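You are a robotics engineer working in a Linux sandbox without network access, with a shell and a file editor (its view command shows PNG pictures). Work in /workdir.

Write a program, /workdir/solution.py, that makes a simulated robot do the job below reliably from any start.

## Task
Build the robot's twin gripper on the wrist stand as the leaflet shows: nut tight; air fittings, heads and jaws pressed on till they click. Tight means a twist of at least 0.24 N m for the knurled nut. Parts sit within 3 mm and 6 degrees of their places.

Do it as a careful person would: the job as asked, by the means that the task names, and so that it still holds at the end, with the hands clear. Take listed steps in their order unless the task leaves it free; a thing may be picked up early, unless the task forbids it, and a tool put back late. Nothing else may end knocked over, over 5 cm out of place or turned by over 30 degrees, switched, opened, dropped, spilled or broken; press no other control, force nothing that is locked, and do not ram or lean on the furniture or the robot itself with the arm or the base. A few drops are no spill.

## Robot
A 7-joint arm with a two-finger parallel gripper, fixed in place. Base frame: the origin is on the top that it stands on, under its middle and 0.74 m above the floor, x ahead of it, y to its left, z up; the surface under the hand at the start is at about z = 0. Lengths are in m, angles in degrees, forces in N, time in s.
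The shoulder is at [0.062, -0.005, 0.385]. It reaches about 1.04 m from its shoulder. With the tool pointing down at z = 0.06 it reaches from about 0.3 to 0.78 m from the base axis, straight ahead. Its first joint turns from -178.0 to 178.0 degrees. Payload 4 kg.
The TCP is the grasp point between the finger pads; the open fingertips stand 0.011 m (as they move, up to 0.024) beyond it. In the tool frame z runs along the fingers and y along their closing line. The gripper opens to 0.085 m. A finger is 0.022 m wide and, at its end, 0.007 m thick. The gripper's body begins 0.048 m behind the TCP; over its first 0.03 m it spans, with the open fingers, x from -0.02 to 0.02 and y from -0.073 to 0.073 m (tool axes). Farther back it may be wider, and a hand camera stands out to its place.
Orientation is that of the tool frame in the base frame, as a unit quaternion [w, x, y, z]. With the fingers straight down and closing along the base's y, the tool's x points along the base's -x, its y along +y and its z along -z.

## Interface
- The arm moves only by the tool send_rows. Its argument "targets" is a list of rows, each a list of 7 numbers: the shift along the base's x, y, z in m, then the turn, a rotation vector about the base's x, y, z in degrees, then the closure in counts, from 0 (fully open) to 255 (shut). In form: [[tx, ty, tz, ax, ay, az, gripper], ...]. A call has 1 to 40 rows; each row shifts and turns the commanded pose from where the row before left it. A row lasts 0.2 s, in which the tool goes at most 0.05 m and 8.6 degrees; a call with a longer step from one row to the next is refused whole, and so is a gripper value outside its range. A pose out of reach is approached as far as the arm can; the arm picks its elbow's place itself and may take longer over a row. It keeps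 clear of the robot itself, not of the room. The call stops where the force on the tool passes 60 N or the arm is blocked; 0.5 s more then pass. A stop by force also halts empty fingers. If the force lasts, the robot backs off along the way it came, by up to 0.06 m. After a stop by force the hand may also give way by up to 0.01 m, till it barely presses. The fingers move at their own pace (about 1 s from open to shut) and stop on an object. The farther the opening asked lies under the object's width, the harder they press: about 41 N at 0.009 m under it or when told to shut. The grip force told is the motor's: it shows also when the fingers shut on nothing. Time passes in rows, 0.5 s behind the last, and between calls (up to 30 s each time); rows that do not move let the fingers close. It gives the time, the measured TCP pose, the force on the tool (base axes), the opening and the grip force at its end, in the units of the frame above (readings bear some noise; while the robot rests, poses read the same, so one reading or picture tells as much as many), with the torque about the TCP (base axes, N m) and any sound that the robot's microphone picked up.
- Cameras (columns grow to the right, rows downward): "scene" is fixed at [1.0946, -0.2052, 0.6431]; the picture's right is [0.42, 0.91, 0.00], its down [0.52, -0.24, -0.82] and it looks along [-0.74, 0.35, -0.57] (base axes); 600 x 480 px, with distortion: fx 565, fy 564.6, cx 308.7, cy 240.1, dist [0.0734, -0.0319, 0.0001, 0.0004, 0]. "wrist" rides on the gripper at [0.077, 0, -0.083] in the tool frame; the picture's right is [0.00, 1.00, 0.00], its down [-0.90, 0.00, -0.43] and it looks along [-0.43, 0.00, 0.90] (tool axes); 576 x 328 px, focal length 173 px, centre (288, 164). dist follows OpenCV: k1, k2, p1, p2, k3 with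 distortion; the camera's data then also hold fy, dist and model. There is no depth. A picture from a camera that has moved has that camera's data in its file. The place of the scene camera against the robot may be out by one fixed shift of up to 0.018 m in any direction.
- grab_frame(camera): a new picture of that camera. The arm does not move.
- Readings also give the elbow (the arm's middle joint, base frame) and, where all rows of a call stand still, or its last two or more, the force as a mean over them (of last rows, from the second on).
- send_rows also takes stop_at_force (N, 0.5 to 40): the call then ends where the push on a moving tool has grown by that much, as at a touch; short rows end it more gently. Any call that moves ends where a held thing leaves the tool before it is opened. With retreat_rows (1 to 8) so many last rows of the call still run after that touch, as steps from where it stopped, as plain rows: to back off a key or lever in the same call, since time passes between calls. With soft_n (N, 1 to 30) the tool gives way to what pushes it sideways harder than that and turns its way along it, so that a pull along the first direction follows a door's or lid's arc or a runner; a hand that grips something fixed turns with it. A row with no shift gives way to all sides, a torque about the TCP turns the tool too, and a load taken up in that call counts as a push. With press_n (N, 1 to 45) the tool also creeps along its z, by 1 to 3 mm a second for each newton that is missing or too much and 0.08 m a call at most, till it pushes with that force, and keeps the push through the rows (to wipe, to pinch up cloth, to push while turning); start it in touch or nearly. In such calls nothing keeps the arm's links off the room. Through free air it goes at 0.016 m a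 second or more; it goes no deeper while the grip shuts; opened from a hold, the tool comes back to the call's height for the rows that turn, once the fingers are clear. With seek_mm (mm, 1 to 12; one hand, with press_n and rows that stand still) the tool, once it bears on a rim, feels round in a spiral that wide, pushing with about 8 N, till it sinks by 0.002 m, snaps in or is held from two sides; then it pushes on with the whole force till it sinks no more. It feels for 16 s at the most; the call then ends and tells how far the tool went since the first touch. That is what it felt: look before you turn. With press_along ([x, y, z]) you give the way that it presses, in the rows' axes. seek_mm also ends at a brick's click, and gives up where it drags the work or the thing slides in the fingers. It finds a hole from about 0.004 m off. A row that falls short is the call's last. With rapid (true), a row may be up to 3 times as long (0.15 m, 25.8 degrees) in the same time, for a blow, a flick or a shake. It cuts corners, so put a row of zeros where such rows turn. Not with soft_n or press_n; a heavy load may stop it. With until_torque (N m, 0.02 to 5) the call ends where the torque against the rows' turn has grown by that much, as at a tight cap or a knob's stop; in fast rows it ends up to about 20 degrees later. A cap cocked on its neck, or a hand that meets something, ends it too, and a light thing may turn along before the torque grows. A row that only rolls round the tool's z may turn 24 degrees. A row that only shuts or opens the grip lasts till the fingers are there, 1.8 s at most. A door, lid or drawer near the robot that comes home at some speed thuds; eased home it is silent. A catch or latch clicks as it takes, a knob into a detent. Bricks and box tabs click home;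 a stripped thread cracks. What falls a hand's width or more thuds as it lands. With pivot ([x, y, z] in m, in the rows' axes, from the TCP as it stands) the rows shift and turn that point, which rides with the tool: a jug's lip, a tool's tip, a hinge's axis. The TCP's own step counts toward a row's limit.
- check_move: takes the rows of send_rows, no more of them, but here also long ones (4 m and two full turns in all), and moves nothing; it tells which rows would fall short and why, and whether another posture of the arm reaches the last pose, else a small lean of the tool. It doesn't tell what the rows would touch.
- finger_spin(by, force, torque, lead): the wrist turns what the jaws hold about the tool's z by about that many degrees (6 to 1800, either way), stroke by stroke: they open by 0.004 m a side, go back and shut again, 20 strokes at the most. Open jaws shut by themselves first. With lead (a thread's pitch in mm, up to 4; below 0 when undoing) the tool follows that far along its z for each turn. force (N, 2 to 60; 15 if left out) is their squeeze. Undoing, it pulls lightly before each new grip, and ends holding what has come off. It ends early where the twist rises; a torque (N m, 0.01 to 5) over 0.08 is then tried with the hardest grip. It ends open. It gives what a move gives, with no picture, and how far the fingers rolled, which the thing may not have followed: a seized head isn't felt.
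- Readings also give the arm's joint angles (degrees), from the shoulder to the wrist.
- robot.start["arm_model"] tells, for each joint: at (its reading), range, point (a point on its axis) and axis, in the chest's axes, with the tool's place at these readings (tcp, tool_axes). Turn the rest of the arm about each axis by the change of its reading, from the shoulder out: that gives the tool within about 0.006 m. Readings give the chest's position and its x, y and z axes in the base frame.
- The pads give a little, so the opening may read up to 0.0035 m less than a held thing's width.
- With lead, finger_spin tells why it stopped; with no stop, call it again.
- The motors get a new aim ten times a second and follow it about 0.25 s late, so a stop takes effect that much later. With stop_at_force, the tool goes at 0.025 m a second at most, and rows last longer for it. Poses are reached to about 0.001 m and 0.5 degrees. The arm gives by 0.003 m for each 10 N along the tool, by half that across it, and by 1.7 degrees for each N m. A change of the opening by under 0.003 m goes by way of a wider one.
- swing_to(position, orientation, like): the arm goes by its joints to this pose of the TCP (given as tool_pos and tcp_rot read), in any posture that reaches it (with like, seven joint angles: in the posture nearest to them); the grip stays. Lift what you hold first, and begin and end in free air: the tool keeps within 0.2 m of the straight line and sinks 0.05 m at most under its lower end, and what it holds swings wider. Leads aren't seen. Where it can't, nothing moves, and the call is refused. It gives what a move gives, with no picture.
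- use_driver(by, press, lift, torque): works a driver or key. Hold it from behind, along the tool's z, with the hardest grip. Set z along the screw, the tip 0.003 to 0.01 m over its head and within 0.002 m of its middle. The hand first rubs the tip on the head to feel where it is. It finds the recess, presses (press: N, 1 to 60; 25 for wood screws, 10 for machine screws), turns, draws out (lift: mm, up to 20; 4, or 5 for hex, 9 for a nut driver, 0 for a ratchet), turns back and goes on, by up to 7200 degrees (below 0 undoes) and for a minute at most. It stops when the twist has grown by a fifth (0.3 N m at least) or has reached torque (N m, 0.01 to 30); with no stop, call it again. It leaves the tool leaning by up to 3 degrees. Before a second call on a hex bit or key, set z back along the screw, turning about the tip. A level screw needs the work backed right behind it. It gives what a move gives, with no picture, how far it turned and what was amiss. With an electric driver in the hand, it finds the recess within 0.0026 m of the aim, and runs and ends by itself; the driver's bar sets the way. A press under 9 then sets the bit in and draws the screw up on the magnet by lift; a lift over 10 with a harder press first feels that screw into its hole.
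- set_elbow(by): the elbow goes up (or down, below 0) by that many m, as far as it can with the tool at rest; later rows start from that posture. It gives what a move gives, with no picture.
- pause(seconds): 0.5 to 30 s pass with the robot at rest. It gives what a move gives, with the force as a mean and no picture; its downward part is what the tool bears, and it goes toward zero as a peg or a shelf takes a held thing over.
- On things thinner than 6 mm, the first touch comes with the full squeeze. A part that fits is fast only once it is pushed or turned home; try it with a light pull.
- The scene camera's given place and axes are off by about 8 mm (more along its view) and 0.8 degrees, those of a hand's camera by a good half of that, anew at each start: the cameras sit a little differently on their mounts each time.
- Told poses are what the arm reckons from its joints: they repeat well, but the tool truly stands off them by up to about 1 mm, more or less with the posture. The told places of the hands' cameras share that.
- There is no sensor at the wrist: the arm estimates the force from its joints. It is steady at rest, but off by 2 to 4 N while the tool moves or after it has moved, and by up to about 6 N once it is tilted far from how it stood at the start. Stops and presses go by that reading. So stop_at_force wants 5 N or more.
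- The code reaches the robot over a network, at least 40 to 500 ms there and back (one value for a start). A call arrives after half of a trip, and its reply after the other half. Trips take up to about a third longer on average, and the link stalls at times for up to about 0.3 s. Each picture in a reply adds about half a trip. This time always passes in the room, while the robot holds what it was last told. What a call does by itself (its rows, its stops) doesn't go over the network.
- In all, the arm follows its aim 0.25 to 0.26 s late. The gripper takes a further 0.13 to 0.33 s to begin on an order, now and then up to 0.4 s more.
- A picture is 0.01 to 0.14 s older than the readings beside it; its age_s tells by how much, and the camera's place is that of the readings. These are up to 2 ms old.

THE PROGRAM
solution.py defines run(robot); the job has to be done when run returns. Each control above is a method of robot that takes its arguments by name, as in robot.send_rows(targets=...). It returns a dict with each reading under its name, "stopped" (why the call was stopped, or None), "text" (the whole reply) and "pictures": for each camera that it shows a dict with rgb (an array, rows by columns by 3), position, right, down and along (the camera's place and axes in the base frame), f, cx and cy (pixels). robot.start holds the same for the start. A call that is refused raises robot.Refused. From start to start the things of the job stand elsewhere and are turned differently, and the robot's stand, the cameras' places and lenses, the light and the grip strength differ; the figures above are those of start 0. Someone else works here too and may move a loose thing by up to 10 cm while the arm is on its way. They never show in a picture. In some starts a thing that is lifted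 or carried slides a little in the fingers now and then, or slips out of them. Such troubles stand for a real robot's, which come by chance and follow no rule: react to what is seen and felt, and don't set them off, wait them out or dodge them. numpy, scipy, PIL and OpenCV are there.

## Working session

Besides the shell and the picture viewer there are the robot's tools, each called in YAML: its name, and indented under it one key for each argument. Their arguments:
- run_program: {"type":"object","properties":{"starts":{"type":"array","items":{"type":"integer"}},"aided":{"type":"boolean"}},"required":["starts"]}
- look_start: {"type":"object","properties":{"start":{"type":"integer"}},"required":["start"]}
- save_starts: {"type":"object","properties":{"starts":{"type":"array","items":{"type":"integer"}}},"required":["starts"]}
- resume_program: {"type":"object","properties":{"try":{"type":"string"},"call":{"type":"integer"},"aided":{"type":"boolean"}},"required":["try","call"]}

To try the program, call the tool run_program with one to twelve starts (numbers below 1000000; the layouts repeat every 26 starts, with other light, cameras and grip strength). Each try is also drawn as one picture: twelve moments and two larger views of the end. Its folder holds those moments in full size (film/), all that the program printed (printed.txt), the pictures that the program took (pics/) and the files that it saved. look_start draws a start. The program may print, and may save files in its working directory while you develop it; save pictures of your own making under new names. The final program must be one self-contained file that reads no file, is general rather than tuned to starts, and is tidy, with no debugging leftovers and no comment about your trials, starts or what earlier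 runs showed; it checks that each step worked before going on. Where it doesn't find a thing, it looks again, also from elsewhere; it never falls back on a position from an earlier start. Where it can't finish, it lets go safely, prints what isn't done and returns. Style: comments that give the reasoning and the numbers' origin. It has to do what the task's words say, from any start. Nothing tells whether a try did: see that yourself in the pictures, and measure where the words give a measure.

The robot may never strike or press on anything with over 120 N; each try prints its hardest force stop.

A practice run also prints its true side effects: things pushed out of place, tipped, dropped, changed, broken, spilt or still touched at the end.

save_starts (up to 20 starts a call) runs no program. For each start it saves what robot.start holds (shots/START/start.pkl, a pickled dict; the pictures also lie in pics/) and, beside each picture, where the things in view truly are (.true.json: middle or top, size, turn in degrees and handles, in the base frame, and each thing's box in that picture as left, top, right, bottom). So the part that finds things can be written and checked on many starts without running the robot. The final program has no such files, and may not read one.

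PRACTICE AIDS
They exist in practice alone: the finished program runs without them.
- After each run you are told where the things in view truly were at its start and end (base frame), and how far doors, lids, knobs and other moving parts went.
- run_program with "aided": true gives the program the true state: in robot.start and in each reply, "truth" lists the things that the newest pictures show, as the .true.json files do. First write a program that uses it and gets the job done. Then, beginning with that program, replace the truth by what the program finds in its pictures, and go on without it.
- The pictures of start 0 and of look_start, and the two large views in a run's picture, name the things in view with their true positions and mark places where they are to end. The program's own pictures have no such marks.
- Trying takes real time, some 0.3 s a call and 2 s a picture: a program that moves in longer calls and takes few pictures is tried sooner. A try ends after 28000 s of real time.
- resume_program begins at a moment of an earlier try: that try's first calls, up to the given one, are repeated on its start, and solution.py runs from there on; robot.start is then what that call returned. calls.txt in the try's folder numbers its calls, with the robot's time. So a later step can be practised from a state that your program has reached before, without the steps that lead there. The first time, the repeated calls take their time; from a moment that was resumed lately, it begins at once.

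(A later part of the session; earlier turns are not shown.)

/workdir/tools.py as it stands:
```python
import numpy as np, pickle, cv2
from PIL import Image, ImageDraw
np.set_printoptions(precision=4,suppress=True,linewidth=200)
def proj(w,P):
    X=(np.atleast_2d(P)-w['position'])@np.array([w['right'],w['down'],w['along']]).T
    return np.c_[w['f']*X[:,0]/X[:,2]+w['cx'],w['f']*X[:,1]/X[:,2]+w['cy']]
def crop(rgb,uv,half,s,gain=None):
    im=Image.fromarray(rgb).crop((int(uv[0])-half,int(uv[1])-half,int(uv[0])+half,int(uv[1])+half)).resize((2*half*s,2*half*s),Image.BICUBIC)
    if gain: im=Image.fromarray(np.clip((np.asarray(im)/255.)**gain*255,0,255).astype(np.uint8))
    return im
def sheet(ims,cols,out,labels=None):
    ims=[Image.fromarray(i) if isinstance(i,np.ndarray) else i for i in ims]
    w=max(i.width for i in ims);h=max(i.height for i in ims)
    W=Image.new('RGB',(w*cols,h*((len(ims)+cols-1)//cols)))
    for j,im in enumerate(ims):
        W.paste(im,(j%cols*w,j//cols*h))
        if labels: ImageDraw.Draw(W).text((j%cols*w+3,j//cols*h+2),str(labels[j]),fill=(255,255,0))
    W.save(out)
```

```bash
cd /workdir; cat src/80_fitter.py src/90_run.py
```

```text
# ------------------------------------------------------------------- the job

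HOVER = 0.012           # the last look at a seat is taken from this far above the first touch
# The arm gives by 3 mm for each 10 N, so aiming this far below a seat presses with 13 N. A catch
# takes at 3 to 10 N and opens as easily; less than this lets the opening fingers drag it open.
PRELOAD = 0.004
FELT_WITHIN = 0.0025    # the task allows 3 mm, and a touch tells a height to about 1 mm


class Fitter(Scout):
    """Picks the parts up and fits them."""

    def __init__(self, robot):
        super().__init__(robot)
        self.plan = None            # by which the part in the hand was taken
        self.as_grasped = None      # its pose in the tool frame at that moment
        self.down_at_grasp = None   # in the tool frame
        self.unheard = []           # the kinds of which a part wasn't heard to click

    def spin(self):
        return self.arm.stance(self.arm.aim)[5]

    def take(self, part, aside):
        """Grasps a part, if a last look from close by finds it where it was."""
        world = self.world
        plan, planned_at = plan_grasp(world, part, self.spin(), aside), part.pose
        if plan.hold is None:
            self.make_room(part, aside)
            raise Trouble(f"the {part.kind.name} was hemmed in")
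        relative = plan.hold.frame @ plan.hold.tool
        self.arm.set_opening(plan.opening)
        self.travel(nudged(part.pose @ relative, plan.way_in * LOOK_OFF), plan.way_in)
        world.confirm(part, self.look())
        DEBUG("confirm", part, planned_at, plan)
        if part.pose is None or not alike(planned_at @ relative, part.pose @ relative, 0.005, 6):
            raise Trouble(f"the {part.kind.name} isn't where it was seen")
        self.close_on(part, plan)

    def make_room(self, part, aside):
        """Puts the nearest loose part aside; if there is none, slides this one into the open."""
        near = [other for other in self.world.parts
                if other is not part and other.pose is not None and not other.seated
                and norm(other.middle - part.middle) < other.kind.shape.radius + 0.12]
        if near and not aside:
            with contextlib.suppress(Stuck):
                self.fit(min(near, key=lambda other: norm(other.middle - part.middle)), aside=True)
                return
        self.slide(part)

    def slide(self, part):
        arm, plan = self.arm, plan_slide(self.world, part)
        if self.held or plan is None:
            raise Stuck(f"there is no way to get at the {part.kind.name} where it is")
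        opening, way_in, start, end = plan
        arm.set_opening(opening)
        self.travel(nudged(start, way_in * LOOK_OFF), way_in)
        part.tries.append(start)
        if not arm.move([start], 0.005, stop_at_force=10):
            arm.set_opening(0)
            # The heaviest part weighs under 4 N, so 12 N mean that something is in the way.
            arm.move([end], 0.005, stop_at_force=12)
            arm.set_opening(opening)
        DEBUG("slid", part.kind.name, opening, (arm.aim - end)[:3, 3] * 1000)
        part.pose = nudged(part.pose, (arm.aim - start)[:3, 3])
        self.world.forget(part)
        out = nudged(arm.aim if opening else start, way_in * 0.03)
        arm.move([out] if opening else [start, out], 0.006, stop_at_force=12)

    def close_on(self, part, plan):
        """Goes in and shuts the fingers. If they miss the part, they come out again."""
        arm, hold = self.arm, plan.hold
        grasp = part.pose @ hold.frame @ hold.tool
        arm.move([nudged(grasp, plan.way_in * LOOK_OFF * 0.8)], 0.01)
        stopped = arm.move([grasp], 0.005, stop_at_force=10)
        if not stopped:
            arm.set_opening(0)
        DEBUG("closed", part, stopped)
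        # The pads give, so the opening reads up to 3.5 mm less than the width.
        if not stopped and -3.7 < arm.opening / MM - hold.grip.width < 2.5:
            # A long part that was moved since the last look may be held all the same. Then under
            # 0.4 of its edges fit; if they don't at a second grasp either, the light is to blame.
            share = self.measure_grasp(part, plan)
            if share > 0.33 or part.kind.shape.radius < 0.04 or part.tries:
                self.world.views, part.tries = [], []
                return
        self.held = None
        part.tries.append(grasp)
        arm.set_opening(plan.opening)
        arm.move([nudged(grasp, plan.way_in * LOOK_OFF)], 0.01)
        self.world.forget(part)
        raise Trouble(f"the grasp on the {part.kind.name} failed")

    def measure_grasp(self, part, plan):
        """Works out how the part sits in the hand. Returns the share of its edges that agree."""
        arm, hold = self.arm, plan.hold
        # The pads centre the part and square it; in their own plane it stays as it stood.
        seen = inverse(arm.pose) @ part.pose @ hold.frame
        frame = inverse(hold.tool)
        frame = turn("y", bearing(frame[::2, 2]) - bearing(seen[::2, 2])) @ frame
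        frame[:3, 3] = seen[:3, 3] * [1, 0, 1]
        self.held, self.plan, self.down_at_grasp = part, plan, -arm.pose[2, :3]
        self.in_hand = self.as_grasped = frame @ inverse(hold.frame)
        # A hexagon can roll along the pads. With the part still down, one view tells how far.
        view = self.view()
        fits = [self.match_held(view, self.down_at_grasp, (0, along * MM, 0), (0.0003, MM, 1.5))
                for along in (0, -2, 2)]
        share, self.in_hand = max(fits, key=lambda fit: fit[0])[:2]
        self.as_grasped = self.in_hand
        DEBUG("grasped", part, max(fits, key=lambda fit: fit[0]))
        return share

    def match_held(self, view, down, start, spread):
        """Fits the held part's motion between the pads: down, level, and a turn.

        Returns the share of its edges that fit, less a little for a great motion, and its pose.
        """
        down = down * [1, 0, 1] / norm(down[::2])
        pads = shift(z=fingertip(view.opening) - 0.01)
        back = inverse(self.world.camera.mount)

        def in_hand(motion):
            offset = down * motion[0] + np.cross(down, [0, 1, 0]) * motion[1]
            return shift(*offset) @ pads @ turn("y", motion[2]) @ inverse(pads) @ self.as_grasped

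        sighting = Sighting(view, self.held.kind.shape, lambda x: back @ in_hand(x + start), [])
        unknowns, share = fit_edges([sighting], spread, (4, 2.5, 1.5))
        motion = unknowns + start
        return share - np.abs(motion) @ (3, 20, 0.006), in_hand(motion), motion, share

    def refit_held(self, view):
        """Sees whether the part has slid or turned in the fingers since it was grasped."""
        downs = [-self.arm.pose[2, :3], self.down_at_grasp]
        still = self.match_held(view, downs[0], (0, 0, 0), (0.0005, 0.0003, 0.5))
        # One view hardly tells a distance, so it counts that a part can only slide down.
        starts = [(slide * MM, 0, 0) for slide in range(0, 31, 3)] + [
            (slide * MM, 0, degrees) for slide in (0, 4, 8) for degrees in (-16, -8, 8, 16)]
        slid = max((self.match_held(view, down, start, (0.002, 0.0003 + start[0] / 20, 3))
                    for down in downs[:1 + (downs[0] @ downs[1] < 0.97)] for start in starts),
                   key=lambda fit: fit[0])
        # With more freedom a fit always meets some more edges.
        self.in_hand = (slid if slid[0] > still[0] + 0.12 else still)[1]
        DEBUG("held", self.held, still, slid)
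        self.held.pose = self.arm.pose @ self.in_hand

    def let_go(self, pose):
        """Opens the fingers and takes the hand away from the part, which stays at this pose."""
        self.held.pose, self.held = pose, None
        self.arm.set_opening(max(self.arm.opening, self.plan.hold.grip.width * MM) + RELEASE)
        self.back_off()

    def hold_now(self):
        frame = self.plan.hold.frame
        return Hold(self.plan.hold.grip, frame, inverse(self.in_hand @ frame), 0)

    def set_down(self):
        """Puts the held part on a free spot, to be taken better from there."""
        goal = place_for(self.world, self.held, self.hold_now(), self.plan.pitch, self.spin())
        if goal is None:
            # It has turned too far in the fingers to be put down straight.
            self.in_hand = self.as_grasped
            goal = place_for(self.world, self.held, self.plan.hold, self.plan.pitch, self.spin())
        if goal is None:
            raise Stuck(f"there is no place to put the {self.held.kind.name} down")
        self.travel(nudged(goal @ inverse(self.in_hand), UP * 0.025), UP)
        expected = self.in_hand
        self.refit_held(self.view())
        tool = goal @ inverse(self.in_hand)
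        if pose_cost(self.room(), tool, Body(self.arm.opening), 0.003, [UP])[1] is None:
            tool = goal @ inverse(expected)
        self.arm.move([nudged(tool, UP * 0.02)], 0.006, 3)
        self.arm.move([nudged(tool, UP * -0.008)], 0.003, stop_at_force=8)
        self.check_hold()
        DEBUG("push", self.held, tool)
        self.let_go(goal)

    def seat_seen(self, part, view):
        """The part's seat, measured in this view on what it goes onto.

        Taken from the posture in which the part goes in, this cancels the arm's own errors.
        """
        world = self.world
        base, seat = world.base_of(part), world.seat_of(part)

        def motion(x):
            return seat @ shift(*x[:3]) @ turn("z", x[3]) @ inverse(seat)

        sightings = world.sightings(base, [view], lambda x: motion(x) @ base.pose)
        unknowns, share = fit_edges(sightings, (0.0015, 0.0015, 0.0007, 0.7), (4, 2.5, 1.5))
        DEBUG("seat", part, unknowns, share)
        return motion(unknowns) @ seat

    def line_up(self, part):
        """Brings the held part just above its seat. Returns the tool's pose with it seated."""
        above = UP * (part.kind.lead_in * MM + HOVER)
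        for _ in range(3):
            goal = best_release(self.room(), part.kind, self.hold_now(),
                                seat_goals(self.world, part), self.spin())[1]
            if goal is None:
                raise Trouble(f"the {part.kind.name} can't be fitted as it is held")
            self.travel(nudged(goal @ inverse(self.in_hand), above), UP)
            view = self.view()
            self.refit_held(view)
            # If it has slid further than this, the hand is brought into line anew.
            if alike(self.held.pose, nudged(goal, above), 0.005, 3):
                break
        twin = inverse(self.world.seat_of(part)) @ goal
        return self.seat_seen(part, view) @ twin @ inverse(self.in_hand)

    def push_home(self, part, tool):
        """Lowers the held part into its seat by feel.

        Returns how far above its seat it was felt to end, or None if it didn't go in.
        """
        arm, kind = self.arm, part.kind

        def lower(goal, stride=0.002, **guard):
            arm.move([nudged(tool, UP * goal)], stride, **guard)
            self.check_hold()
            DEBUG("push", part, tool)
            return (arm.pose - tool)[2, 3]

        arm.sounds = ""
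        lower(kind.lead_in * MM + 0.004, 0.004, stop_at_force=10)
        for force in (10, 15):
            # After a stop by force the hand gives way, which would pull a catch open again.
            # So for a part that clicks, the guarded moves end above the catch.
            height = lower(0.003 if kind.clicks else -PRELOAD, stop_at_force=force)
            if height < min(0.6 * kind.lead_in, 8) * MM or "snap" in arm.sounds:
                break
            # A chamfer pushes the hand toward the hole.
            aside = np.clip((arm.pose - arm.aim)[:3, 3] * [1.5, 1.5, 0], -0.002, 0.002)
            tool = nudged(tool, aside)
            lower(height + 0.002)
        else:
            return None
        if not kind.clicks:
            return height
        if kind.paired:
            # Till it is pressed, its catch holds it 1.2 mm above its seat.
            lower(max(height - 0.0015, 0.0015))
            return 0
        height = lower(height - PRELOAD if "snap" in arm.sounds else -PRELOAD)
        # The arm's give tells the push: it is kept up after the click, and doubled if none came.
        give = PRELOAD * (1 if "snap" in arm.sounds else 2)
        if (arm.pose - arm.aim)[2, 3] < 0.7 * give:
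            height = lower(max(height - give, -0.01))
        return 0 if "snap" in arm.sounds else height if abs(height) < FELT_WITHIN else None

    def insert(self, part):
        """Puts the held part in its seat. Returns whether that felt and sounded right."""
        arm, kind = self.arm, part.kind
        # What is least sure is where it sits along the pads, so later tries go to either side.
        for aside in (0, 0, 0.0015, -0.0015):
            tool = self.line_up(part)
            height = self.push_home(part, nudged(tool, np.cross(tool[:3, 1], UP) * aside))
            if height is not None:
                part.seated = True
                self.let_go(self.world.seat_of(part))
                return abs(height) < FELT_WITHIN
            arm.move([nudged(tool, UP * (kind.lead_in * MM + HOVER))], 0.004)
            self.check_hold()
        raise Trouble(f"the {kind.name} won't go into its seat")

    def tighten(self, nut):
        """Runs the nut down its thread till it is tight. Returns whether it went the whole way."""
        arm, grip = self.arm, NUT.grips[0]
        # The fingertips start level with the knurl's lower edge, and follow it down.
        hold = Hold(grip, np.eye(4), shift(z=grip.low * MM + fingertip(grip.width * MM))
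                    @ POINTING_DOWN, 0)
        arm.set_opening(grip.width * MM + 0.016)
        goal = best_release(self.room(), NUT, hold, seat_goals(self.world, nut), 0)[1]
        if goal is None:
            raise Stuck("the fingers can't get at the nut")
        self.travel(nudged(goal @ hold.tool, UP * 0.04), UP)
        seat = self.world.seat_of(nut)
        start = self.seat_seen(nut, self.view()) @ inverse(seat) @ goal @ hold.tool
        tool = nudged(start, UP * (nut.pose - seat)[2, 3])
        arm.move([nudged(tool, UP * 0.02), tool], 0.005, stop_at_force=10)
        # A call turns it by about 1000 degrees, so three should do.
        for _ in range(4):
            arm.note(self.robot.finger_spin(by=1800, force=15, torque=NUT_TORQUE, lead=NUT_PITCH))
            arm.aim = arm.pose
            DEBUG("push", nut, tool)
            if tight := "torque asked" in arm.text:
                break
        travel = (start - arm.pose)[2, 3]
        arm.set_opening(grip.width * MM + 0.016)
        self.back_off()
        if not tight:
            self.world.forget(nut)
            raise Trouble("the nut doesn't get tight")
        nut.pose = nudged(seat, UP * -NUT_TRAVEL)
        return abs(travel - NUT_TRAVEL) < FELT_WITHIN

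    def looks_seated(self, part):
        """Whether a picture shows a fitted part in its seat."""
        view, pose = self.view(), part.pose
        fits = [fit_edges(self.world.sightings(part, [view],
                                               lambda x: nudged(pose, x + UP * raised)),
                          (0.001, 0.001, 0.002), (3, 2, 1.5)) + (raised,)
                for raised in np.arange(0, part.kind.lead_in + 5, 4) * MM]
        unknowns, share, raised = max(fits, key=lambda fit: fit[1] - 10 * fit[2])
        DEBUG("height", part, unknowns + UP * raised, share)
        # One view gives the height to some 3 mm, and mostly meets over 0.65 of the edges.
        return share > 0.55 and abs(unknowns[2] + raised) < 0.005

    def press(self, part):
        """Presses a part home with the fingertips. Returns whether they met it at its height."""
        arm, tool = self.arm, plan_press(self.world, part, self.spin())
        if tool is None:
            raise Trouble(f"the fingertips can't get at the {part.kind.name}")
        arm.set_opening(part.kind.straddle * MM)
        self.travel(nudged(tool, UP * 0.025), UP)
        if not arm.move([nudged(tool, UP * 0.003)], 0.003, stop_at_force=12):
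            arm.move([nudged(tool, UP * -1.3 * PRELOAD)], 0.002)
        height = (arm.pose - tool)[2, 3]
        DEBUG("pressed", part, tool)
        arm.move([nudged(tool, UP * 0.025)], 0.006)
        self.back_off()
        return abs(height) < FELT_WITHIN

    def find(self, part):
        """Looks for a lost part, which may have stayed in its seat or fallen into it."""
        self.recover(part)
        found, seat = part.pose, self.world.seat_of(part)
        if part.kind is NUT and found[2, 3] < seat[2, 3]:
            # It may be anywhere along its thread.
            seat = nudged(seat, UP * max(found[2, 3] - seat[2, 3], -NUT_TRAVEL))
        if self.world.is_next(part) and any(alike(found, seat @ twin, 0.008, 15)
                                            for twin in part.kind.twins(reversed_too=True)):
            # It is taken again only if a push doesn't bring it home, for it may be fast.
            part.pose, part.seated = seat, True
            if not self.press(part):
                part.pose, part.seated = found, False

    def fit(self, part, aside=False):
        """Does a step of the leaflet, or only puts a part aside; after a mishap it tries again."""
        while part.attempts < 16:
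            part.attempts += 1
            try:
                if self.held:
                    self.set_down()
                if part.pose is None:
                    self.find(part)
                sure = True
                if not part.seated:
                    self.take(part, aside)
                    if not self.plan.to_seat:
                        self.set_down()
                        if aside:
                            return
                        continue
                    sure = self.insert(part)
                if part.kind is NUT:
                    sure = self.tighten(part)
                if (sure and self.looks_seated(part)) or self.press(part):
                    if part.kind.paired and "pop" in self.arm.sounds:
                        self.press(self.world.base_of(part))
                    part.done = True
                    return
                self.world.forget(part)
                raise Trouble(f"the {part.kind.name} didn't stay in its seat")
            except Trouble as trouble:
                print(f"Trying again: {trouble}.")
        raise Stuck(f"the {part.kind.name} couldn't be fitted")

    def close_catches(self, latest):
        """Presses on the fitted parts, from the latest outward, till all were heard to click."""
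        arm, world = self.arm, self.world
        fitted = sorted((part for part in world.parts if part.seated and part.kind.clicks),
                        key=lambda part: norm(part.middle - latest.middle))
        for afresh in (False, True):
            for part in fitted:
                if arm.catches >= len(fitted):
                    return
                with contextlib.suppress(Trouble):
                    if (afresh and part.kind is latest.kind) or not self.press(part):
                        world.forget(part)
                        self.fit(part)
                        self.press(part)
        if arm.catches < len(fitted):
            arm.catches = len(fitted)
            self.unheard.append(latest.kind)

    def assemble(self):
        """Does the leaflet's steps in their order."""
        world = self.world
        for part in world.parts:
            if part.done:
                continue
            DEBUG("step", part)
            for other in hemmed_in(world, self.spin()) if part.kind is BAR else ():
                with contextlib.suppress(Stuck):
                    self.fit(other, aside=True)
            self.fit(part)
            waits = part.kind.paired and any(other.kind is part.kind and not other.done
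                                             for other in world.parts)
            if part.kind.clicks and not waits:
                self.close_catches(part)

    def withdraw(self):
        """Leaves nothing in the hand, and the hand clear of everything."""
        if self.held:
            with contextlib.suppress(Trouble, Stuck):
                self.set_down()
        if self.held:
            # With no free spot to be had, it goes straight down till it rests on something.
            self.arm.move([nudged(self.arm.aim, UP * -self.arm.aim[2, 3])], 0.005, stop_at_force=8)
            self.let_go(self.arm.pose @ self.in_hand)
        if self.world.wall is not None:
            self.back_off()


def run(robot):
    fitter = Fitter(robot)
    try:
        fitter.survey()
        fitter.assemble()
    except (Trouble, Stuck, robot.Refused) as reason:
        print(f"Giving up: {reason}.")
    with contextlib.suppress(Trouble, robot.Refused):
        fitter.withdraw()
    left = [part.kind.name for part in fitter.world.parts if not part.done]
    left += [f"{kind.name} (not heard to click)" for kind in fitter.unheard]
    print(f"Not done: {', '.join(left)}." if left else "The twin gripper is built.")
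```

```bash
cd /workdir; cat src/70_scout.py src/40_arm.py src/t_full.py
```

```text
# ------------------------------------------------------ moving and looking

class Scout:
    """Takes the hand about the table without touching anything, and finds things."""

    def __init__(self, robot):
        self.robot = robot
        self.arm, self.world = Arm(robot), World()
        self.held, self.in_hand = None, None        # a part, and its pose in the tool frame

    def body(self):
        if self.held:
            return Body(self.arm.opening, self.held.kind.shape, self.in_hand)
        return Body(self.arm.opening)

    def room(self):
        return Room(self.world, self.held)

    def view(self):
        picture = self.robot.grab_frame(camera="wrist")["pictures"]["wrist"]
        if self.held:
            self.held.pose = self.arm.pose @ self.in_hand
        return View(picture, self.world.camera, self.arm.pose, self.arm.opening)

    def look(self):
        view = self.view()
        self.world.add_view(view)
        return view

    def check_hold(self):
        """Notices when the part has left the fingers, which then shut on nothing."""
        if self.held and (self.arm.opening < 0.006 or "left the tool" in self.arm.text):
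            part, self.held = self.held, None
            part.pose = self.arm.pose @ self.in_hand
            self.world.forget(part)
            # Till they are opened, the robot would stop any move on account of it.
            self.arm.set_opening(self.arm.opening + RELEASE)
            raise Trouble(f"the {part.kind.name} slipped out of the fingers")

    def glide(self, poses, in_the_open=True):
        """Goes along poses in free air: at 0.2 m/s, or 0.12 m/s with a part in the hand."""
        stride, swing = (0.024, 6) if self.held else (0.04, 8)
        # After each 50 degrees or so that the tool has turned, the posture is mended.
        stances = np.array([stance_of(pose)[3:] for pose in [self.arm.aim] + poses])
        turned = np.cumsum(np.abs(wrapped(np.diff(stances, axis=0))) @ [2, 0, 1])
        legs = np.minimum(turned / (turned[-1] + 1e-6), 0.999) * np.ceil(turned[-1] / 60) // 1
        for leg in np.unique(legs):
            stopped = self.arm.move([pose for pose, its in zip(poses, legs) if its == leg],
                                    stride, swing)
            self.check_hold()
            if stopped:
                raise Trouble(f"the arm was stopped on its way: {stopped}")
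            self.arm.trust_readings()
            if in_the_open:
                self.arm.raise_elbow()
                if self.arm.is_wound_up() and self.world.wall is not None:
                    self.unwind_wrist()
                self.check_hold()

    def unwind_wrist(self):
        """Flips the wrist over, if the wide swing that this takes has room here or higher up."""
        arm, room, body, here = self.arm, self.room(), self.body(), self.arm.aim
        for _ in range(3):
            joints, swing = arm.wrist_flip()
            lift = max(room.lift(pose, body) for pose in swing)
            higher = nudged(arm.aim, UP * (lift + MARGIN))
            if lift <= 0 or not room.reaches(higher):
                break
            arm.move([higher], 0.024)
        if lift <= 0 and all(room.from_wall(moved(pose, body.cloud)).min() > MARGIN
                             for pose in swing):
            arm.change_posture(joints)
        if not alike(arm.aim, here, 0.003, 2):
            arm.move([here], 0.024)

    def way_out(self, room, body):
        here = self.arm.aim
        # The hand may be touching something now; then it only has to get no deeper.
        least = min(room.gap(here, hand(body.opening)) - MM, 0.002)
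        return (room.way_out(here, body, least, [UP, -here[:3, 2], -here[:3, 2] * [1, 1, 0.3]])[0]
                or [here, nudged(here, UP * max(room.lift(here, body), 0))])

    def back_off(self):
        """Takes the hand straight out into the open."""
        self.glide(self.way_out(self.room(), self.body()))

    def travel(self, goal, direction=None):
        """Takes the tool to a pose: out into the open, over all things, and in again.

        If a direction is given, the hand comes in from there.
        """
        room, body = self.room(), self.body()
        way_out = self.way_out(room, body)
        way_in = room.way_out(goal, body, MM, None if direction is None else [direction, UP])[0]
        route = way_in and room.route(self.arm.stance(way_out[-1]), stance_of(way_in[-1]), body)
        if not route:
            raise Trouble("there is no free way to where the hand has to go")
        self.glide(way_out + route)
        if len(way_in) > 1:
            self.glide(way_in[::-1], in_the_open=False)

    def survey(self):
        """Finds the leaflet and the stand, calibrates the camera, and finds all the rest."""
        world = self.world
        self.arm.raise_elbow()
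        for heading in self.safe_headings():
            spins = np.array([135, 45, -45, -135]) * np.sign(self.arm.stance(self.arm.aim)[5] + 0.1)
            for spin in spins:
                start = self.arm.stance(self.arm.aim)
                # At this height the fingertips clear the leaflet, the tallest thing, by 50 mm.
                goal = np.array([heading, 0.42, 0.33, 0, 0, spin])
                self.glide([pose_of(start + (goal - start) * share)
                            for share in np.linspace(0, 1, 30)])
                self.look()
            world.find_leaflet()
            world.recognise([world.stand])
            if world.leaflet.pose is not None and world.stand.pose is not None:
                break
        else:
            raise Stuck("the leaflet or the wrist stand is nowhere to be seen")
        self.calibrate(spins[::-1])
        world.place_wall()
        world.recognise(world.missing())
        self.search(world.missing())

    def safe_headings(self):
        """Headings that keep the hand deep inside the table, and so far from the wall."""
        pictures = self.robot.start["pictures"]
        scene = pictures["scene"]
        pose = shift(*scene["position"])
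        pose[:3, :3] = np.transpose([scene["right"], scene["down"], scene["along"]])
        bare = colour_bins(cv2.GaussianBlur(scene["rgb"].astype(np.float32), (0, 0), 1))[2]
        self.world.add_view(View(pictures["wrist"], self.world.camera, self.arm.pose,
                                 self.arm.opening))
        # The scene camera's place is a few cm out, which is good enough for this alone.
        table = ConvexHull(np.vstack([self.world.table_corners, table_points(
            bare, scene["f"], np.array([scene["cx"], scene["cy"]]), pose)])).equations
        best = max(range(-120, 121, 3),
                   key=lambda heading: inside(table, pose_of([heading, 0.42, 0, 0, 0, 0])[:3, 3]))
        return best, best - 15, best + 15

    def calibrate(self, spins):
        """Looks at the stand from four sides, close up, to learn where the camera truly is."""
        world = self.world
        world.calibrate(world.views, (8, 6, 4, 3, 2))
        close = []
        room, body = self.room(), self.body()
        stance = stance_of(shift(*world.stand.pose[:2, 3], 0.145) @ POINTING_DOWN)
        for spin, side in zip(spins, (1, -1, -1, 1)):
            # Seen now to the left and now to the right, it also shows how the camera is rolled.
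            # With the TCP 30 mm past it, it is halfway up the picture.
            poses = [pose_of(np.append(stance[:5], spin)) @ shift(-0.03, side * aside)
                     for aside in (0.13, -0.13, 0.08, -0.08, 0.04, -0.04, 0)]
            self.travel(next((pose for pose in poses if room.lift(pose, body) <= 0
                              and pose_cost(room, pose, body, 0.015)[0] < 2), poses[-1]))
            close.append(self.look())
        world.calibrate(world.views, (6, 4, 3, 2))
        world.orient_stand(close)
        share = world.calibrate(world.views, (3, 2, 1.5, 1.5))
        DEBUG("calibrated", share)
        if share < 0.6:
            raise Stuck("the wrist stand doesn't look as it should")

    def search(self, things, fallen=False, looks=12):
        """Looks from place after place until these things are found, or the looks are spent."""
        world = self.world
        # Near the robot the tool leans inward to look under the plate, and far off outward.
        stances = [np.array([heading, distance, height, 0, lean, spin])
                   for heading in range(-120, 121, 15) for spin in range(-135, 136, 45)
                   for distance, height, lean in ((0.36, 0.12, 25), (0.33, 0.16, 0), (0.43, 0.16, 0),
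                                                  (0.54, 0.16, 0), (0.66, 0.16, 0), (0.66, 0.16, -35))
                   if inside(world.table, pose_of([heading, distance, 0, 0, lean, 0])[:3, 3]) > 0]
        for count in range(looks):
            things = [thing for thing in things if thing.pose is None]
            if not things:
                return
            points, interest = world.unexplored(things)
            self.look_from(stances, lambda view, hidden: world.clarity(view, points, hidden) @ interest)
            world.recognise(things + world.missing(), fallen or count >= 3)

    def look_around(self, place):
        """Looks at a place from three sides, close up."""
        world, place = self.world, place * [1, 1, 0] + UP * 0.015
        stances = [stance_of(shift(*place) @ turn("z", side) @ turn("y", lean) @ shift(z=distance)
                             @ turn("z", spin) @ POINTING_DOWN)
                   for side in range(0, 360, 30) for lean in (0, 25, 50)
                   for distance in (0.1, 0.16, 0.24) for spin in (0, 180)]
        points = place + [(x, y, 0) for x, y in itertools.product(np.arange(-3, 4) / 50, repeat=2)]
        interest, sides = np.ones(len(points)), []

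        def gain(view, hidden):
            sight = view.pose[:3, 3] - place
            # Views 45 degrees apart tell as much of depth as they do of the rest.
            novelty = min([45] + [angle_of(side @ sight / norm(sight)) for side in sides]) + 5
            return world.clarity(view, points, hidden) @ interest * novelty / norm(sight)

        for _ in range(3):
            view = self.look_from(stances, gain)
            interest *= 1 - 0.7 * world.clarity(view, points)
            sides.append((view.pose[:3, 3] - place) / norm(view.pose[:3, 3] - place))

    def look_from(self, stances, gain):
        """Looks from the free stance whose view gains the most, for the least way."""
        room, body, here = self.room(), self.body(), self.arm.stance(self.arm.aim)
        sample = self.world.views[-1] if self.world.views else self.look()

        def demerit(stance, hidden=False):
            way = np.abs(stance - here) @ [1 / 100, 1, 0, 1 / 100, 1 / 100, 1 / 300]
            return -gain(sample.imagined_at(pose_of(stance)), hidden) / (1 + way)

        def is_free(stance):
            pose = pose_of(stance)
            return (abs(stance[5]) < SPIN_LIMIT and room.reaches(pose) and room.lift(pose, body) <= 0
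                    and room.gap(pose, hand(body.opening)) > 0.015)

        # What things hide takes longer to work out, so it is done for the best few alone.
        best = itertools.islice(filter(is_free, sorted(stances, key=demerit)), 30)
        for stance in sorted(best, key=partial(demerit, hidden=True)):
            if room.route(here, stance, body):
                self.travel(pose_of(stance))
                return self.look()
        raise Trouble("there is no free place to look from")

    def recover(self, part):
        """Finds a part that has fallen or been moved, or that hasn't been seen at all."""
        world, places = self.world, []
        self.back_off()
        self.arm.set_opening(FULL_OPENING)
        for attempt in range(5):
            place = world.oddest_place(places) if attempt % 3 else part.last_seen
            # It may have been taken for a part of the same colours: the dowels differ in size alone.
            for other in world.parts if attempt == 2 else ():
                if (other.pose is not None and not other.seated and other.kind is not part.kind
                        and other.kind.shape.made_of == part.kind.shape.made_of):
                    world.forget(other)
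                    place = other.last_seen
            if place is not None:
                places.append(place)
                self.look_around(place)
                world.recognise_tumbled(part, place)
            self.search([part], fallen=True, looks=4)
            DEBUG("recovered", part, attempt)
            if part.pose is not None:
                return
        raise Stuck(f"the {part.kind.name} is nowhere to be seen")


# --------------------------------------------------------------------- arm

# The arm's lengths, read off its arm_model: shoulder to elbow, elbow to wrist, wrist to TCP.
SHOULDER = np.array([0.06, 0.0, 0.385])
UPPER_ARM, FOREARM, WRIST_TO_TCP = 0.4208, 0.3143, 0.3095
FULL_OPENING = 0.085
OPENING_PER_COUNT = 0.000337        # measured; close to the same all along the stroke
POINTING_DOWN = turn("x", 180)


def stance_of(pose):
    """A tool pose in terms that suit the arm, so that paths straight in them are easy for it.

    They are the wrist's bearing and distance from the shoulder's axis, the TCP's height,
    the tool's lean (two parts of a rotation vector) and its spin. At spin 0 the hand
    camera faces away from the robot; the last joint ends at a spin of about 175.
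    """
    wrist = pose[:3, 3] - WRIST_TO_TCP * pose[:3, 2] - SHOULDER
    local = turn("z", -bearing(wrist)) @ pose
    hinge = np.array([local[1, 2], -local[0, 2], 0])
    lean = hinge / max(norm(hinge), 1e-9) * angle_of(-local[2, 2])
    spin = bearing((twist((0, 0, 0), -lean) @ local)[:, 0])
    return np.array([bearing(wrist), norm(wrist[:2]), pose[2, 3], lean[0], lean[1], spin])


def pose_of(stance):
    heading, distance, height, lean_x, lean_y, spin = stance
    pose = (turn("z", heading) @ twist((distance, 0, 0), (lean_x, lean_y, 0))
            @ turn("z", spin) @ POINTING_DOWN)
    pose[:2, 3] += SHOULDER[:2] + WRIST_TO_TCP * pose[:2, 2]
    pose[2, 3] = height
    return pose


def elbow_and_wrist(pose, strict=True):
    """Where they are with the elbow straight up; if strict, None near a joint's end."""
    wrist = pose[:3, 3] - WRIST_TO_TCP * pose[:3, 2]
    span = norm(wrist - SHOULDER)
    # These spans bend the elbow by 142 and 15 degrees; its range is 2 to 145.
    if strict and not 0.261 < span < 0.729:
        return None
    out = (wrist - SHOULDER) / span
    up = np.array([0, 0, 1]) - out[2] * out
    along = (UPPER_ARM ** 2 - FOREARM ** 2 + span ** 2) / (2 * span)
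    elbow = SHOULDER + along * out + abs(UPPER_ARM ** 2 - along ** 2) ** 0.5 * up / norm(up)
    # The wrist bends by 117 degrees at most.
    if strict and angle_of((wrist - elbow) @ pose[:3, 2] / FOREARM) > 110:
        return None
    return elbow, wrist


def paced(poses, stride, swing):
    """Poses along the given ones, a row apart, that start and end gently.

    A row covers at most `stride` m and `swing` degrees.
    """
    steps = [step_between(a, b) for a, b in zip(poses, poses[1:])]
    marks = np.cumsum([0] + [max(norm(s) / stride, norm(r) / swing, 1e-6) for s, r in steps])
    count = max(1, int(marks[-1]))
    while True:
        pace = np.minimum(np.minimum(np.arange(1, count + 1), np.arange(count, 0, -1)) / 3, 1)
        if pace.sum() >= marks[-1]:
            break
        count += 1
    result = []
    for mark in np.cumsum(pace) / pace.sum() * marks[-1]:
        i = min(np.searchsorted(marks, mark) - 1, len(steps) - 1)
        part = (mark - marks[i]) / (marks[i + 1] - marks[i])
        result.append(nudged(poses[i], steps[i][0] * part, steps[i][1] * part))
    return result


class Arm:
    """The robot's controls, in terms of tool poses."""

    def __init__(self, robot):
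        self.robot = robot
        self.closure = 0
        self.sounds = ""
        self.catches = 0            # how many are shut: they snap as they take and pop as they open
        self.note(robot.start)
        self.aim = self.pose        # the commanded pose, which the rows shift

    def note(self, reply):
        w, x, y, z = reply["tcp_rot"]
        self.pose = shift(*reply["tool_pos"])
        self.pose[:3, :3] = Rotation.from_quat([x, y, z, w]).as_matrix()
        self.opening = reply["width"]
        self.joints = reply["joint angles"]
        self.elbow = np.array(reply["elbow"])
        self.force = np.array(reply["wrist_force"])  # DEV
        heard = str(reply.get("heard") or "")
        self.sounds += heard
        self.catches += heard.count("snap") - heard.count("pop")
        self.text = reply["text"]
        return reply["stopped"]

    def follow(self, poses, **guard):
        """Goes through the poses, one a row. Returns why it stopped early, or None."""
        for first in range(0, len(poses), 40):
            path = [self.aim] + poses[first:first + 40]
            rows = [[*map(float, np.concatenate(step_between(a, b))), self.closure]
                    for a, b in zip(path, path[1:])]
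            stopped = self.note(self.robot.send_rows(targets=rows, **guard))
            if stopped and "row's line" in self.text:
                line = paced(path, 0.2 * MM, 0.2)
                self.aim = min(line, key=lambda pose: norm((pose - self.pose)[:3, 3]))
            else:
                self.aim = self.pose if stopped else path[-1]
            if stopped:
                return stopped
        return None

    def move(self, poses, stride, swing=4, **guard):
        """Goes along the poses at `stride` m and `swing` degrees a row."""
        return self.follow(paced([self.aim] + poses, stride, swing), **guard)

    def set_opening(self, opening):
        self.closure = int(np.clip(round((FULL_OPENING - opening) / OPENING_PER_COUNT), 0, 255))
        return self.follow([self.aim])

    def trust_readings(self):
        """In free air the tool is where it was sent, give or take 0.6 mm and a slow drift."""
        offset, rotation = step_between(self.aim, self.pose)
        share = 1 if norm(offset) > 3 * MM or norm(rotation) > 1.5 else 0.3
        self.aim = nudged(self.aim, offset * share, rotation * share)

    def raise_elbow(self):
        """Turning the tool swings the elbow out, but the plans count on it being up."""
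        elbow = elbow_and_wrist(self.pose, strict=False)[0]
        for _ in range(3):
            # With the wrist straight, raising the elbow would only wind the wrist up.
            if norm(self.elbow - elbow) > (0.05 if abs(self.joints[5]) > 20 else 0.1):
                self.note(self.robot.set_elbow(by=0.3))

    def is_wound_up(self):
        """Whether the fifth joint nears its end, as it does if the wrist bends the wrong way."""
        return abs(self.joints[4]) > (100 if self.joints[5] < 0 else 150)

    def wrist_flip(self):
        """The joint angles with the wrist bent the other way, and the tool's poses on the way."""
        def wrist_to_tool(joints):
            return (turn("z", -joints[4]) @ turn("y", -joints[5]) @ turn("z", -joints[6])
                    @ shift(z=WRIST_TO_TCP))

        now = np.array(self.joints)
        flipped = now * [1, 1, 1, 1, 1, -1, 1] - np.sign(now) * [0, 0, 0, 0, 180, 0, 180]
        return flipped, [self.pose @ inverse(wrist_to_tool(now)) @ wrist_to_tool(joints)
                         for joints in np.linspace(now, flipped, 25)]

    def change_posture(self, joints):
        quaternion = np.roll(Rotation.from_matrix(self.pose[:3, :3]).as_quat(), 1)
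        with contextlib.suppress(self.robot.Refused):
            self.note(self.robot.swing_to(position=self.pose[:3, 3].tolist(),
                                          orientation=quaternion.tolist(), like=joints.tolist()))
            self.aim = self.pose

    def stance(self, pose):
        """The stance of a pose near the present one, with the spin wound as it is now."""
        stance = stance_of(pose)
        now = stance_of(self.pose)[5]
        # Past a half turn, the last joint's side tells which way it is wound.
        if abs(now) > 150 and now * self.joints[6] < 0:
            now -= 360 * np.sign(now)
        stance[5] = now + wrapped(stance[5] - now)
        return stance




import pickle, time, os, traceback, json
def run(robot):
    cfg=json.load(open('/workdir/cfg.json'))
    LOG=[]; st=dict(calls=0,t=0,truth=None); out=open('log.txt','w',buffering=1)
    np.set_printoptions(precision=1,suppress=True,linewidth=200)
    def say(*a): print(f"[{st['calls']} {st['t']:.0f}s]",*a,file=out)
    class R:
        start=robot.start; Refused=robot.Refused
        def __getattr__(s,name):
            def f(**k):
                r=getattr(robot,name)(**k); st['calls']+=1; st['t']=r.get('t',st['t'])
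                if st['t']>cfg.get('cap',2500): raise KeyboardInterrupt
                if name=='grab_frame': st['truth']=r.get('truth')
                if r.get('stopped') or r.get('heard'): say('  *',name,{a:b for a,b in k.items() if a!='targets'},r.get('stopped'),r.get('heard'))
                return r
            return f
    def terr(part,pose=None):
        pose=part.pose if pose is None else pose
        ts=[t for t in st['truth'] or [] if t['name']==part.kind.name]
        if not ts or pose is None: return None
        m=moved(pose,part.kind.shape.middle); t=min(ts,key=lambda t:norm(t['centre']-m)); p=part.kind.period
        return (m-t['centre'])*1000, (0 if p==15 else round(float((bearing(pose[:,0])-t['yaw']+p/2)%p-p/2),1))
    def save(name):
        W=s.world
        pickle.dump(dict(mount=W.camera.mount,poses=[t.pose for t in W.things],seated=[t.seated for t in W.things],done=[t.done for t in W.things],table=W.table_corners,wall=W.wall,closure=s.arm.closure,aim=s.arm.aim,calls=st['calls']),open(name,'wb'))
    global DEBUG
    def DEBUG(tag,*a):
        if not isinstance(tag,str): return
        arm=s.arm
        if tag=='step':
            save(f"ck_{st['calls']}.pkl"); say('STEP',a[0].kind.name,'cpu',round(time.process_time()))
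            if a[0].kind.name==cfg.get('until'): raise KeyboardInterrupt
        elif tag=='confirm':
            part,was,plan=a; G=was@plan.hold.frame@plan.hold.tool
            say('confirm v%d'%(len(LOG)-1),part.kind.name,was[:3,3]*1000,'moved',None if part.pose is None else (part.pose-was)[:3,3]*1000,'err',terr(part),f'cost {plan.cost:.1f} lean {lean_of(G):.0f} spin {stance_of(G)[5]:.0f} seat {plan.to_seat} w{plan.hold.grip.width} off{plan.hold.grip.frame[0,3]*1000:.0f} pitch {plan.pitch}')
        elif tag=='closed': say('closed',round(arm.opening*1000,1),a[1],'F',arm.force)
        elif tag=='grasped': say('grasped v%d'%(len(LOG)-1),a[1][2]*[1000,1000,1],round(a[1][3],2),'err',terr(a[0],arm.pose@s.in_hand)); arm_drop(a[0])
        elif tag=='held': say('held v%d'%(len(LOG)-1),a[1][2]*[1000,1000,1],round(a[1][3],2),'SLID' if s.in_hand is a[2][1] else '',a[2][2]*[1000,1000,1],round(a[2][3],2),'err',terr(a[0],arm.pose@s.in_hand))
        elif tag=='seat': say('seat v%d'%(len(LOG)-1),a[1]*[1000,1000,1000,1],round(a[2],2),'held err',terr(a[0]))
        elif tag in('push','pressed'): say(tag,(arm.pose-a[1])[:3,3]*1000,'aim',(arm.aim-a[1])[:3,3]*1000,'F',arm.force,arm.sounds,round(arm.opening*1000,1))
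        elif tag=='height': say('height v%d'%(len(LOG)-1),a[1]*1000,round(a[2],2),'err',terr(a[0]))
        elif tag=='recovered': p=a[0].pose; say('recovered v%d'%(len(LOG)-1),a[0].kind.name,a[1],None if p is None else (p[:3,3]*1000,'up',p[2,:3].round(2).tolist(),'flat',a[0].kind.lies_flat(p),'err',terr(a[0])),'cpu',round(time.process_time()))
        elif tag=='text': say('text',a[0][:700].replace('\n',' | '))
        else: say(tag,*a)
    rng=np.random.default_rng(int(abs(robot.start['tool_pos'][0])*1e4+abs(robot.start['tool_pos'][1])*1e7)); dropped={}
    def arm_drop(part):
        st['drop']=None
        if rng.random()<cfg.get('drop',0)/(1+3*dropped.get(part,0)): st['drop']=int(rng.integers(3,28)); dropped[part]=dropped.get(part,0)+1
    follow0=Arm.follow
    def follow(arm,poses,**g):
        n=st.get('drop')
        if n is None or not s.held or g: return follow0(arm,poses,**g)
        if len(poses)<=n+2: st['drop']=max(n-len(poses),0); return follow0(arm,poses,**g)
        st['drop']=None; path=[arm.aim]+poses[:min(n+3,40)]; c=int((FULL_OPENING-min(arm.opening+.012,.085))/OPENING_PER_COUNT)
        rows=[[*map(float,np.concatenate(step_between(a,b))),255 if i<len(path)-4 else c] for i,(a,b) in enumerate(zip(path,path[1:]))]
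        arm.note(arm.robot.send_rows(targets=rows)); arm.aim=arm.pose; arm.closure=c
        say('FORCED DROP',s.held.kind.name,(arm.pose@s.in_hand)[:3,3]*1000); arm.text='left the tool'; return 'left the tool'
    Arm.follow=follow
    class F(Fitter):
        def tighten(self,nut):
            return True if cfg.get('notight') else Fitter.tighten(self,nut)
        def view(self):
            v=Fitter.view(self)
            LOG.append(dict(pic=last['pic'],pose=self.arm.pose,width=self.arm.opening,q=self.arm.joints,truth=st['truth'],call=st['calls'],poses=[t.pose for t in self.world.things],in_hand=self.in_hand if self.held else None,held=self.world.things.index(self.held) if self.held else None,mount=self.world.camera.mount))
            return v
    last={}
    class R2(R):
        def grab_frame(s_,**k):
            r=R.__getattr__(s_,'grab_frame')(**k); last['pic']=r['pictures'][k['camera']]; return r
    import builtins
    global print
    print=lambda *a,**k: builtins.print(*a,**k) if 'file' in k else (say('PRINT',*a),builtins.print(*a))
    s=F(R2())
    try:
        if cfg.get('resume'):
            c=pickle.load(open(cfg['resume'],'rb')); W=s.world
            W.camera.mount=c['mount']; W.wall=c['wall']; W.widen_table(c['table']); s.arm.closure=c['closure']; s.arm.aim=c['aim']; st['calls']=c['calls']
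            for t,p,q in zip(W.things,c['poses'],c['seated']): t.pose=p; t.seated=t.done=q
            s.arm.catches=sum(t.seated and t.kind.clicks for t in W.parts)
            s.assemble()
        else: s.survey(); s.assemble()
        say('DONE')
        if cfg.get('poptest'):
            arm=s.arm; jaw=s.world.parts[-1 if rng.random()<.5 else -3]
            tools=[shift(*jaw.pose[:2,3],.16+fingertip(0))@POINTING_DOWN@turn('z',side-bearing(s.world.stand.pose[:,0])) for side in (0,180)]
            tool=min(tools,key=lambda t:abs(stance_of(t)[5])); arm.set_opening(0); s.travel(nudged(tool,UP*.025),UP); arm.sounds=''
            arm.move([nudged(tool,UP*.003)],.004)
            for d in (2,4,6,8,10):
                arm.move([nudged(tool,UP*-d*MM)],.002); say('poptest',d,arm.force,arm.sounds)
                if arm.sounds: break
            arm.move([nudged(tool,UP*.03)],.006); s.close_catches(jaw); say('poptest end',arm.catches,arm.sounds)
    except KeyboardInterrupt: say('UNTIL')
    except Exception as e: say('FAIL',traceback.format_exc()); builtins.print('FAIL',repr(e))
    finally:
        pickle.dump(LOG,open('log.pkl','wb')); save('world.pkl')
        builtins.print('calls',st['calls'],'t',round(st['t']),'cpu',round(time.process_time()),'seated',sum(p.done for p in s.world.parts),'catches',s.arm.catches,'unheard',len(s.unheard))
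```

```bash
cd /workdir; cat dev.py; ls runs/027_start182 runs/027_start182/* | head -60; grep -n "DROP" -A70 runs/027_start182/log.txt | cut -c1-220 | head -120
```

```text
from tools import *
import core
from core import *
import glob,time
KINDS={k.name:k for k in vars(core).values() if isinstance(k,Kind)}
def tpose(t): return shift(t['centre'][0],t['centre'][1],t['foot_top_z'][0])@turn('z',t['yaw'])
def truths(L):
    out=[]
    for l in L:
        for t in l['truth'] or []:
            if not any(o['name']==t['name'] and norm(np.array(o['centre'])-t['centre'])<0.004 for o in out): out.append(t)
    return out
def error(kind,pose,T):
    ts=[t for t in T if t['name']==kind.name]
    if not ts: return None
    m=moved(pose,kind.shape.middle); t=min(ts,key=lambda t:norm(t['centre']-m))
    p=kind.period; return ((m-t['centre'])[:2]*1000).round(1).tolist(), (0 if p==15 else round(float((bearing(pose[:,0])-t['yaw']+p/2)%p-p/2),1))
def overlay(view,items,scale=2,gamma=.6):
    im=Image.fromarray(((view.image/255.).clip(0,1)**gamma*255).astype('u1'));im=im.resize((im.width*scale,im.height*scale),Image.BICUBIC);D=ImageDraw.Draw(im)
    for i,(sh,T) in enumerate(items):
        s=Sighting(view,sh,lambda x:inverse(view.pose)@T,[o for j,o in enumerate(items) if j!=i])
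        k=s.edge_points(None)
        for u in (view.pixels(moved(s.place(0),sh.edges[k]))+.5)*scale: D.point([u[0],u[1]],fill=(255,0,0))
    return im
def load(d):
    d=glob.glob(f'runs/{d}')[-1] if '_' in str(d) else sorted(glob.glob(f'runs/*_start{d}'))[-1]
    L=pickle.load(open(d+'/log.pkl','rb')); w=pickle.load(open(d+'/world.pkl','rb'))
    W=World(); W.camera.mount=w['mount']; W.wall=w['wall']; W.widen_table(w['table'])
    for t,p in zip(W.things,w['poses']): t.pose=p
    V=[View(l['pic'],W.camera,l['pose'],l['width']) for l in L]
    return W,V,L
def around(view,items,p,half=60,scale=3):
    u=view.pixels(moved(inverse(view.pose),np.array(p)))
    im=overlay(view,items,scale); return im.crop([int(scale*x) for x in (u[0]-half,u[1]-half,u[0]+half,u[1]+half)])
def state(d,i):
    """world as it was at view i of a full run"""
    d=glob.glob(f'runs/{d}')[-1] if '_' in str(d) else sorted(glob.glob(f'runs/*_start{d}'))[-1]
    L=pickle.load(open(d+'/log.pkl','rb')); w=pickle.load(open(d+'/world.pkl','rb'))
    W=World(); W.camera.mount=w['mount']; W.wall=w['wall']; W.widen_table(w['table'])
    for t,p in zip(W.things,L[i]['poses']): t.pose=p
    for p in W.parts: p.seated=p.pose is not None and norm((p.pose-W.stand.pose@p.seat)[:3,3])<.012
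    return W,L
def vw(W,l): return View(l['pic'],W.camera,l['pose'],l['width'])
def show(W,l,scale=2): return overlay(vw(W,l),[(t.kind.shape,t.pose) for t in W.known() if t.kind is not MOUNT],scale)
runs/027_start182/calls.txt
runs/027_start182/ck_136.pkl
runs/027_start182/ck_68.pkl
runs/027_start182/film.png
runs/027_start182/log.pkl
runs/027_start182/log.txt
runs/027_start182/printed.txt
runs/027_start182/solution.py
runs/027_start182/world.pkl

runs/027_start182:
calls.txt
ck_136.pkl
ck_68.pkl
film
film.png
log.pkl
log.txt
pics
printed.txt
solution.py
world.pkl

runs/027_start182/film:
00_0s.png
01_24s.png
02_53s.png
03_99s.png
04_126s.png
05_163s.png
06_222s.png
07_282s.png
08_355s.png
09_454s.png
10_567s.png
11_672s.png

runs/027_start182/pics:
000_scene.json
000_scene.png
000_wrist.json
000_wrist.png
009_wrist.json
009_wrist.png
013_wrist.json
013_wrist.png
017_wrist.json
017_wrist.png
024_wrist.json
024_wrist.png
028_wrist.json
028_wrist.png
033_wrist.json
033_wrist.png
044_wrist.json
044_wrist.png
053_wrist.json
053_wrist.png
056_wrist.json
056_wrist.png
20:[166 396s] FORCED DROP thin dowel [609.7 284.4  72.6]
21-[167 397s] PRINT Trying again: the thin dowel slipped out of the fingers.
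22-[191 448s] recovered v55 thin dowel 0 None cpu 171
23-[212 499s] recovered v62 thin dowel 1 None cpu 191
24-[235 557s] recovered v69 thin dowel 2 None cpu 215
25-[257 612s] recovered v76 thin dowel 3 None cpu 240
26-[279 672s] recovered v83 thin dowel 4 None cpu 266
27-[279 672s] FAIL Traceback (most recent call last):
28-  File "solution.py", line 2657, in run
29-    else: s.survey(); s.assemble()
30-                      ~~~~~~~~~~^^
31-  File "solution.py", line 2544, in assemble
32-    self.fit(part)
33-    ~~~~~~~~^^^^^^
34-  File "solution.py", line 2493, in fit
35-    self.find(part)
36-    ~~~~~~~~~^^^^^^
37-  File "solution.py", line 2473, in find
38-    self.recover(part)
39-    ~~~~~~~~~~~~^^^^^^
40-  File "solution.py", line 2147, in recover
41-    raise Stuck(f"the {part.kind.name} is nowhere to be seen")
42-<run_path>.Stuck: the thin dowel is nowhere to be seen
43-
```

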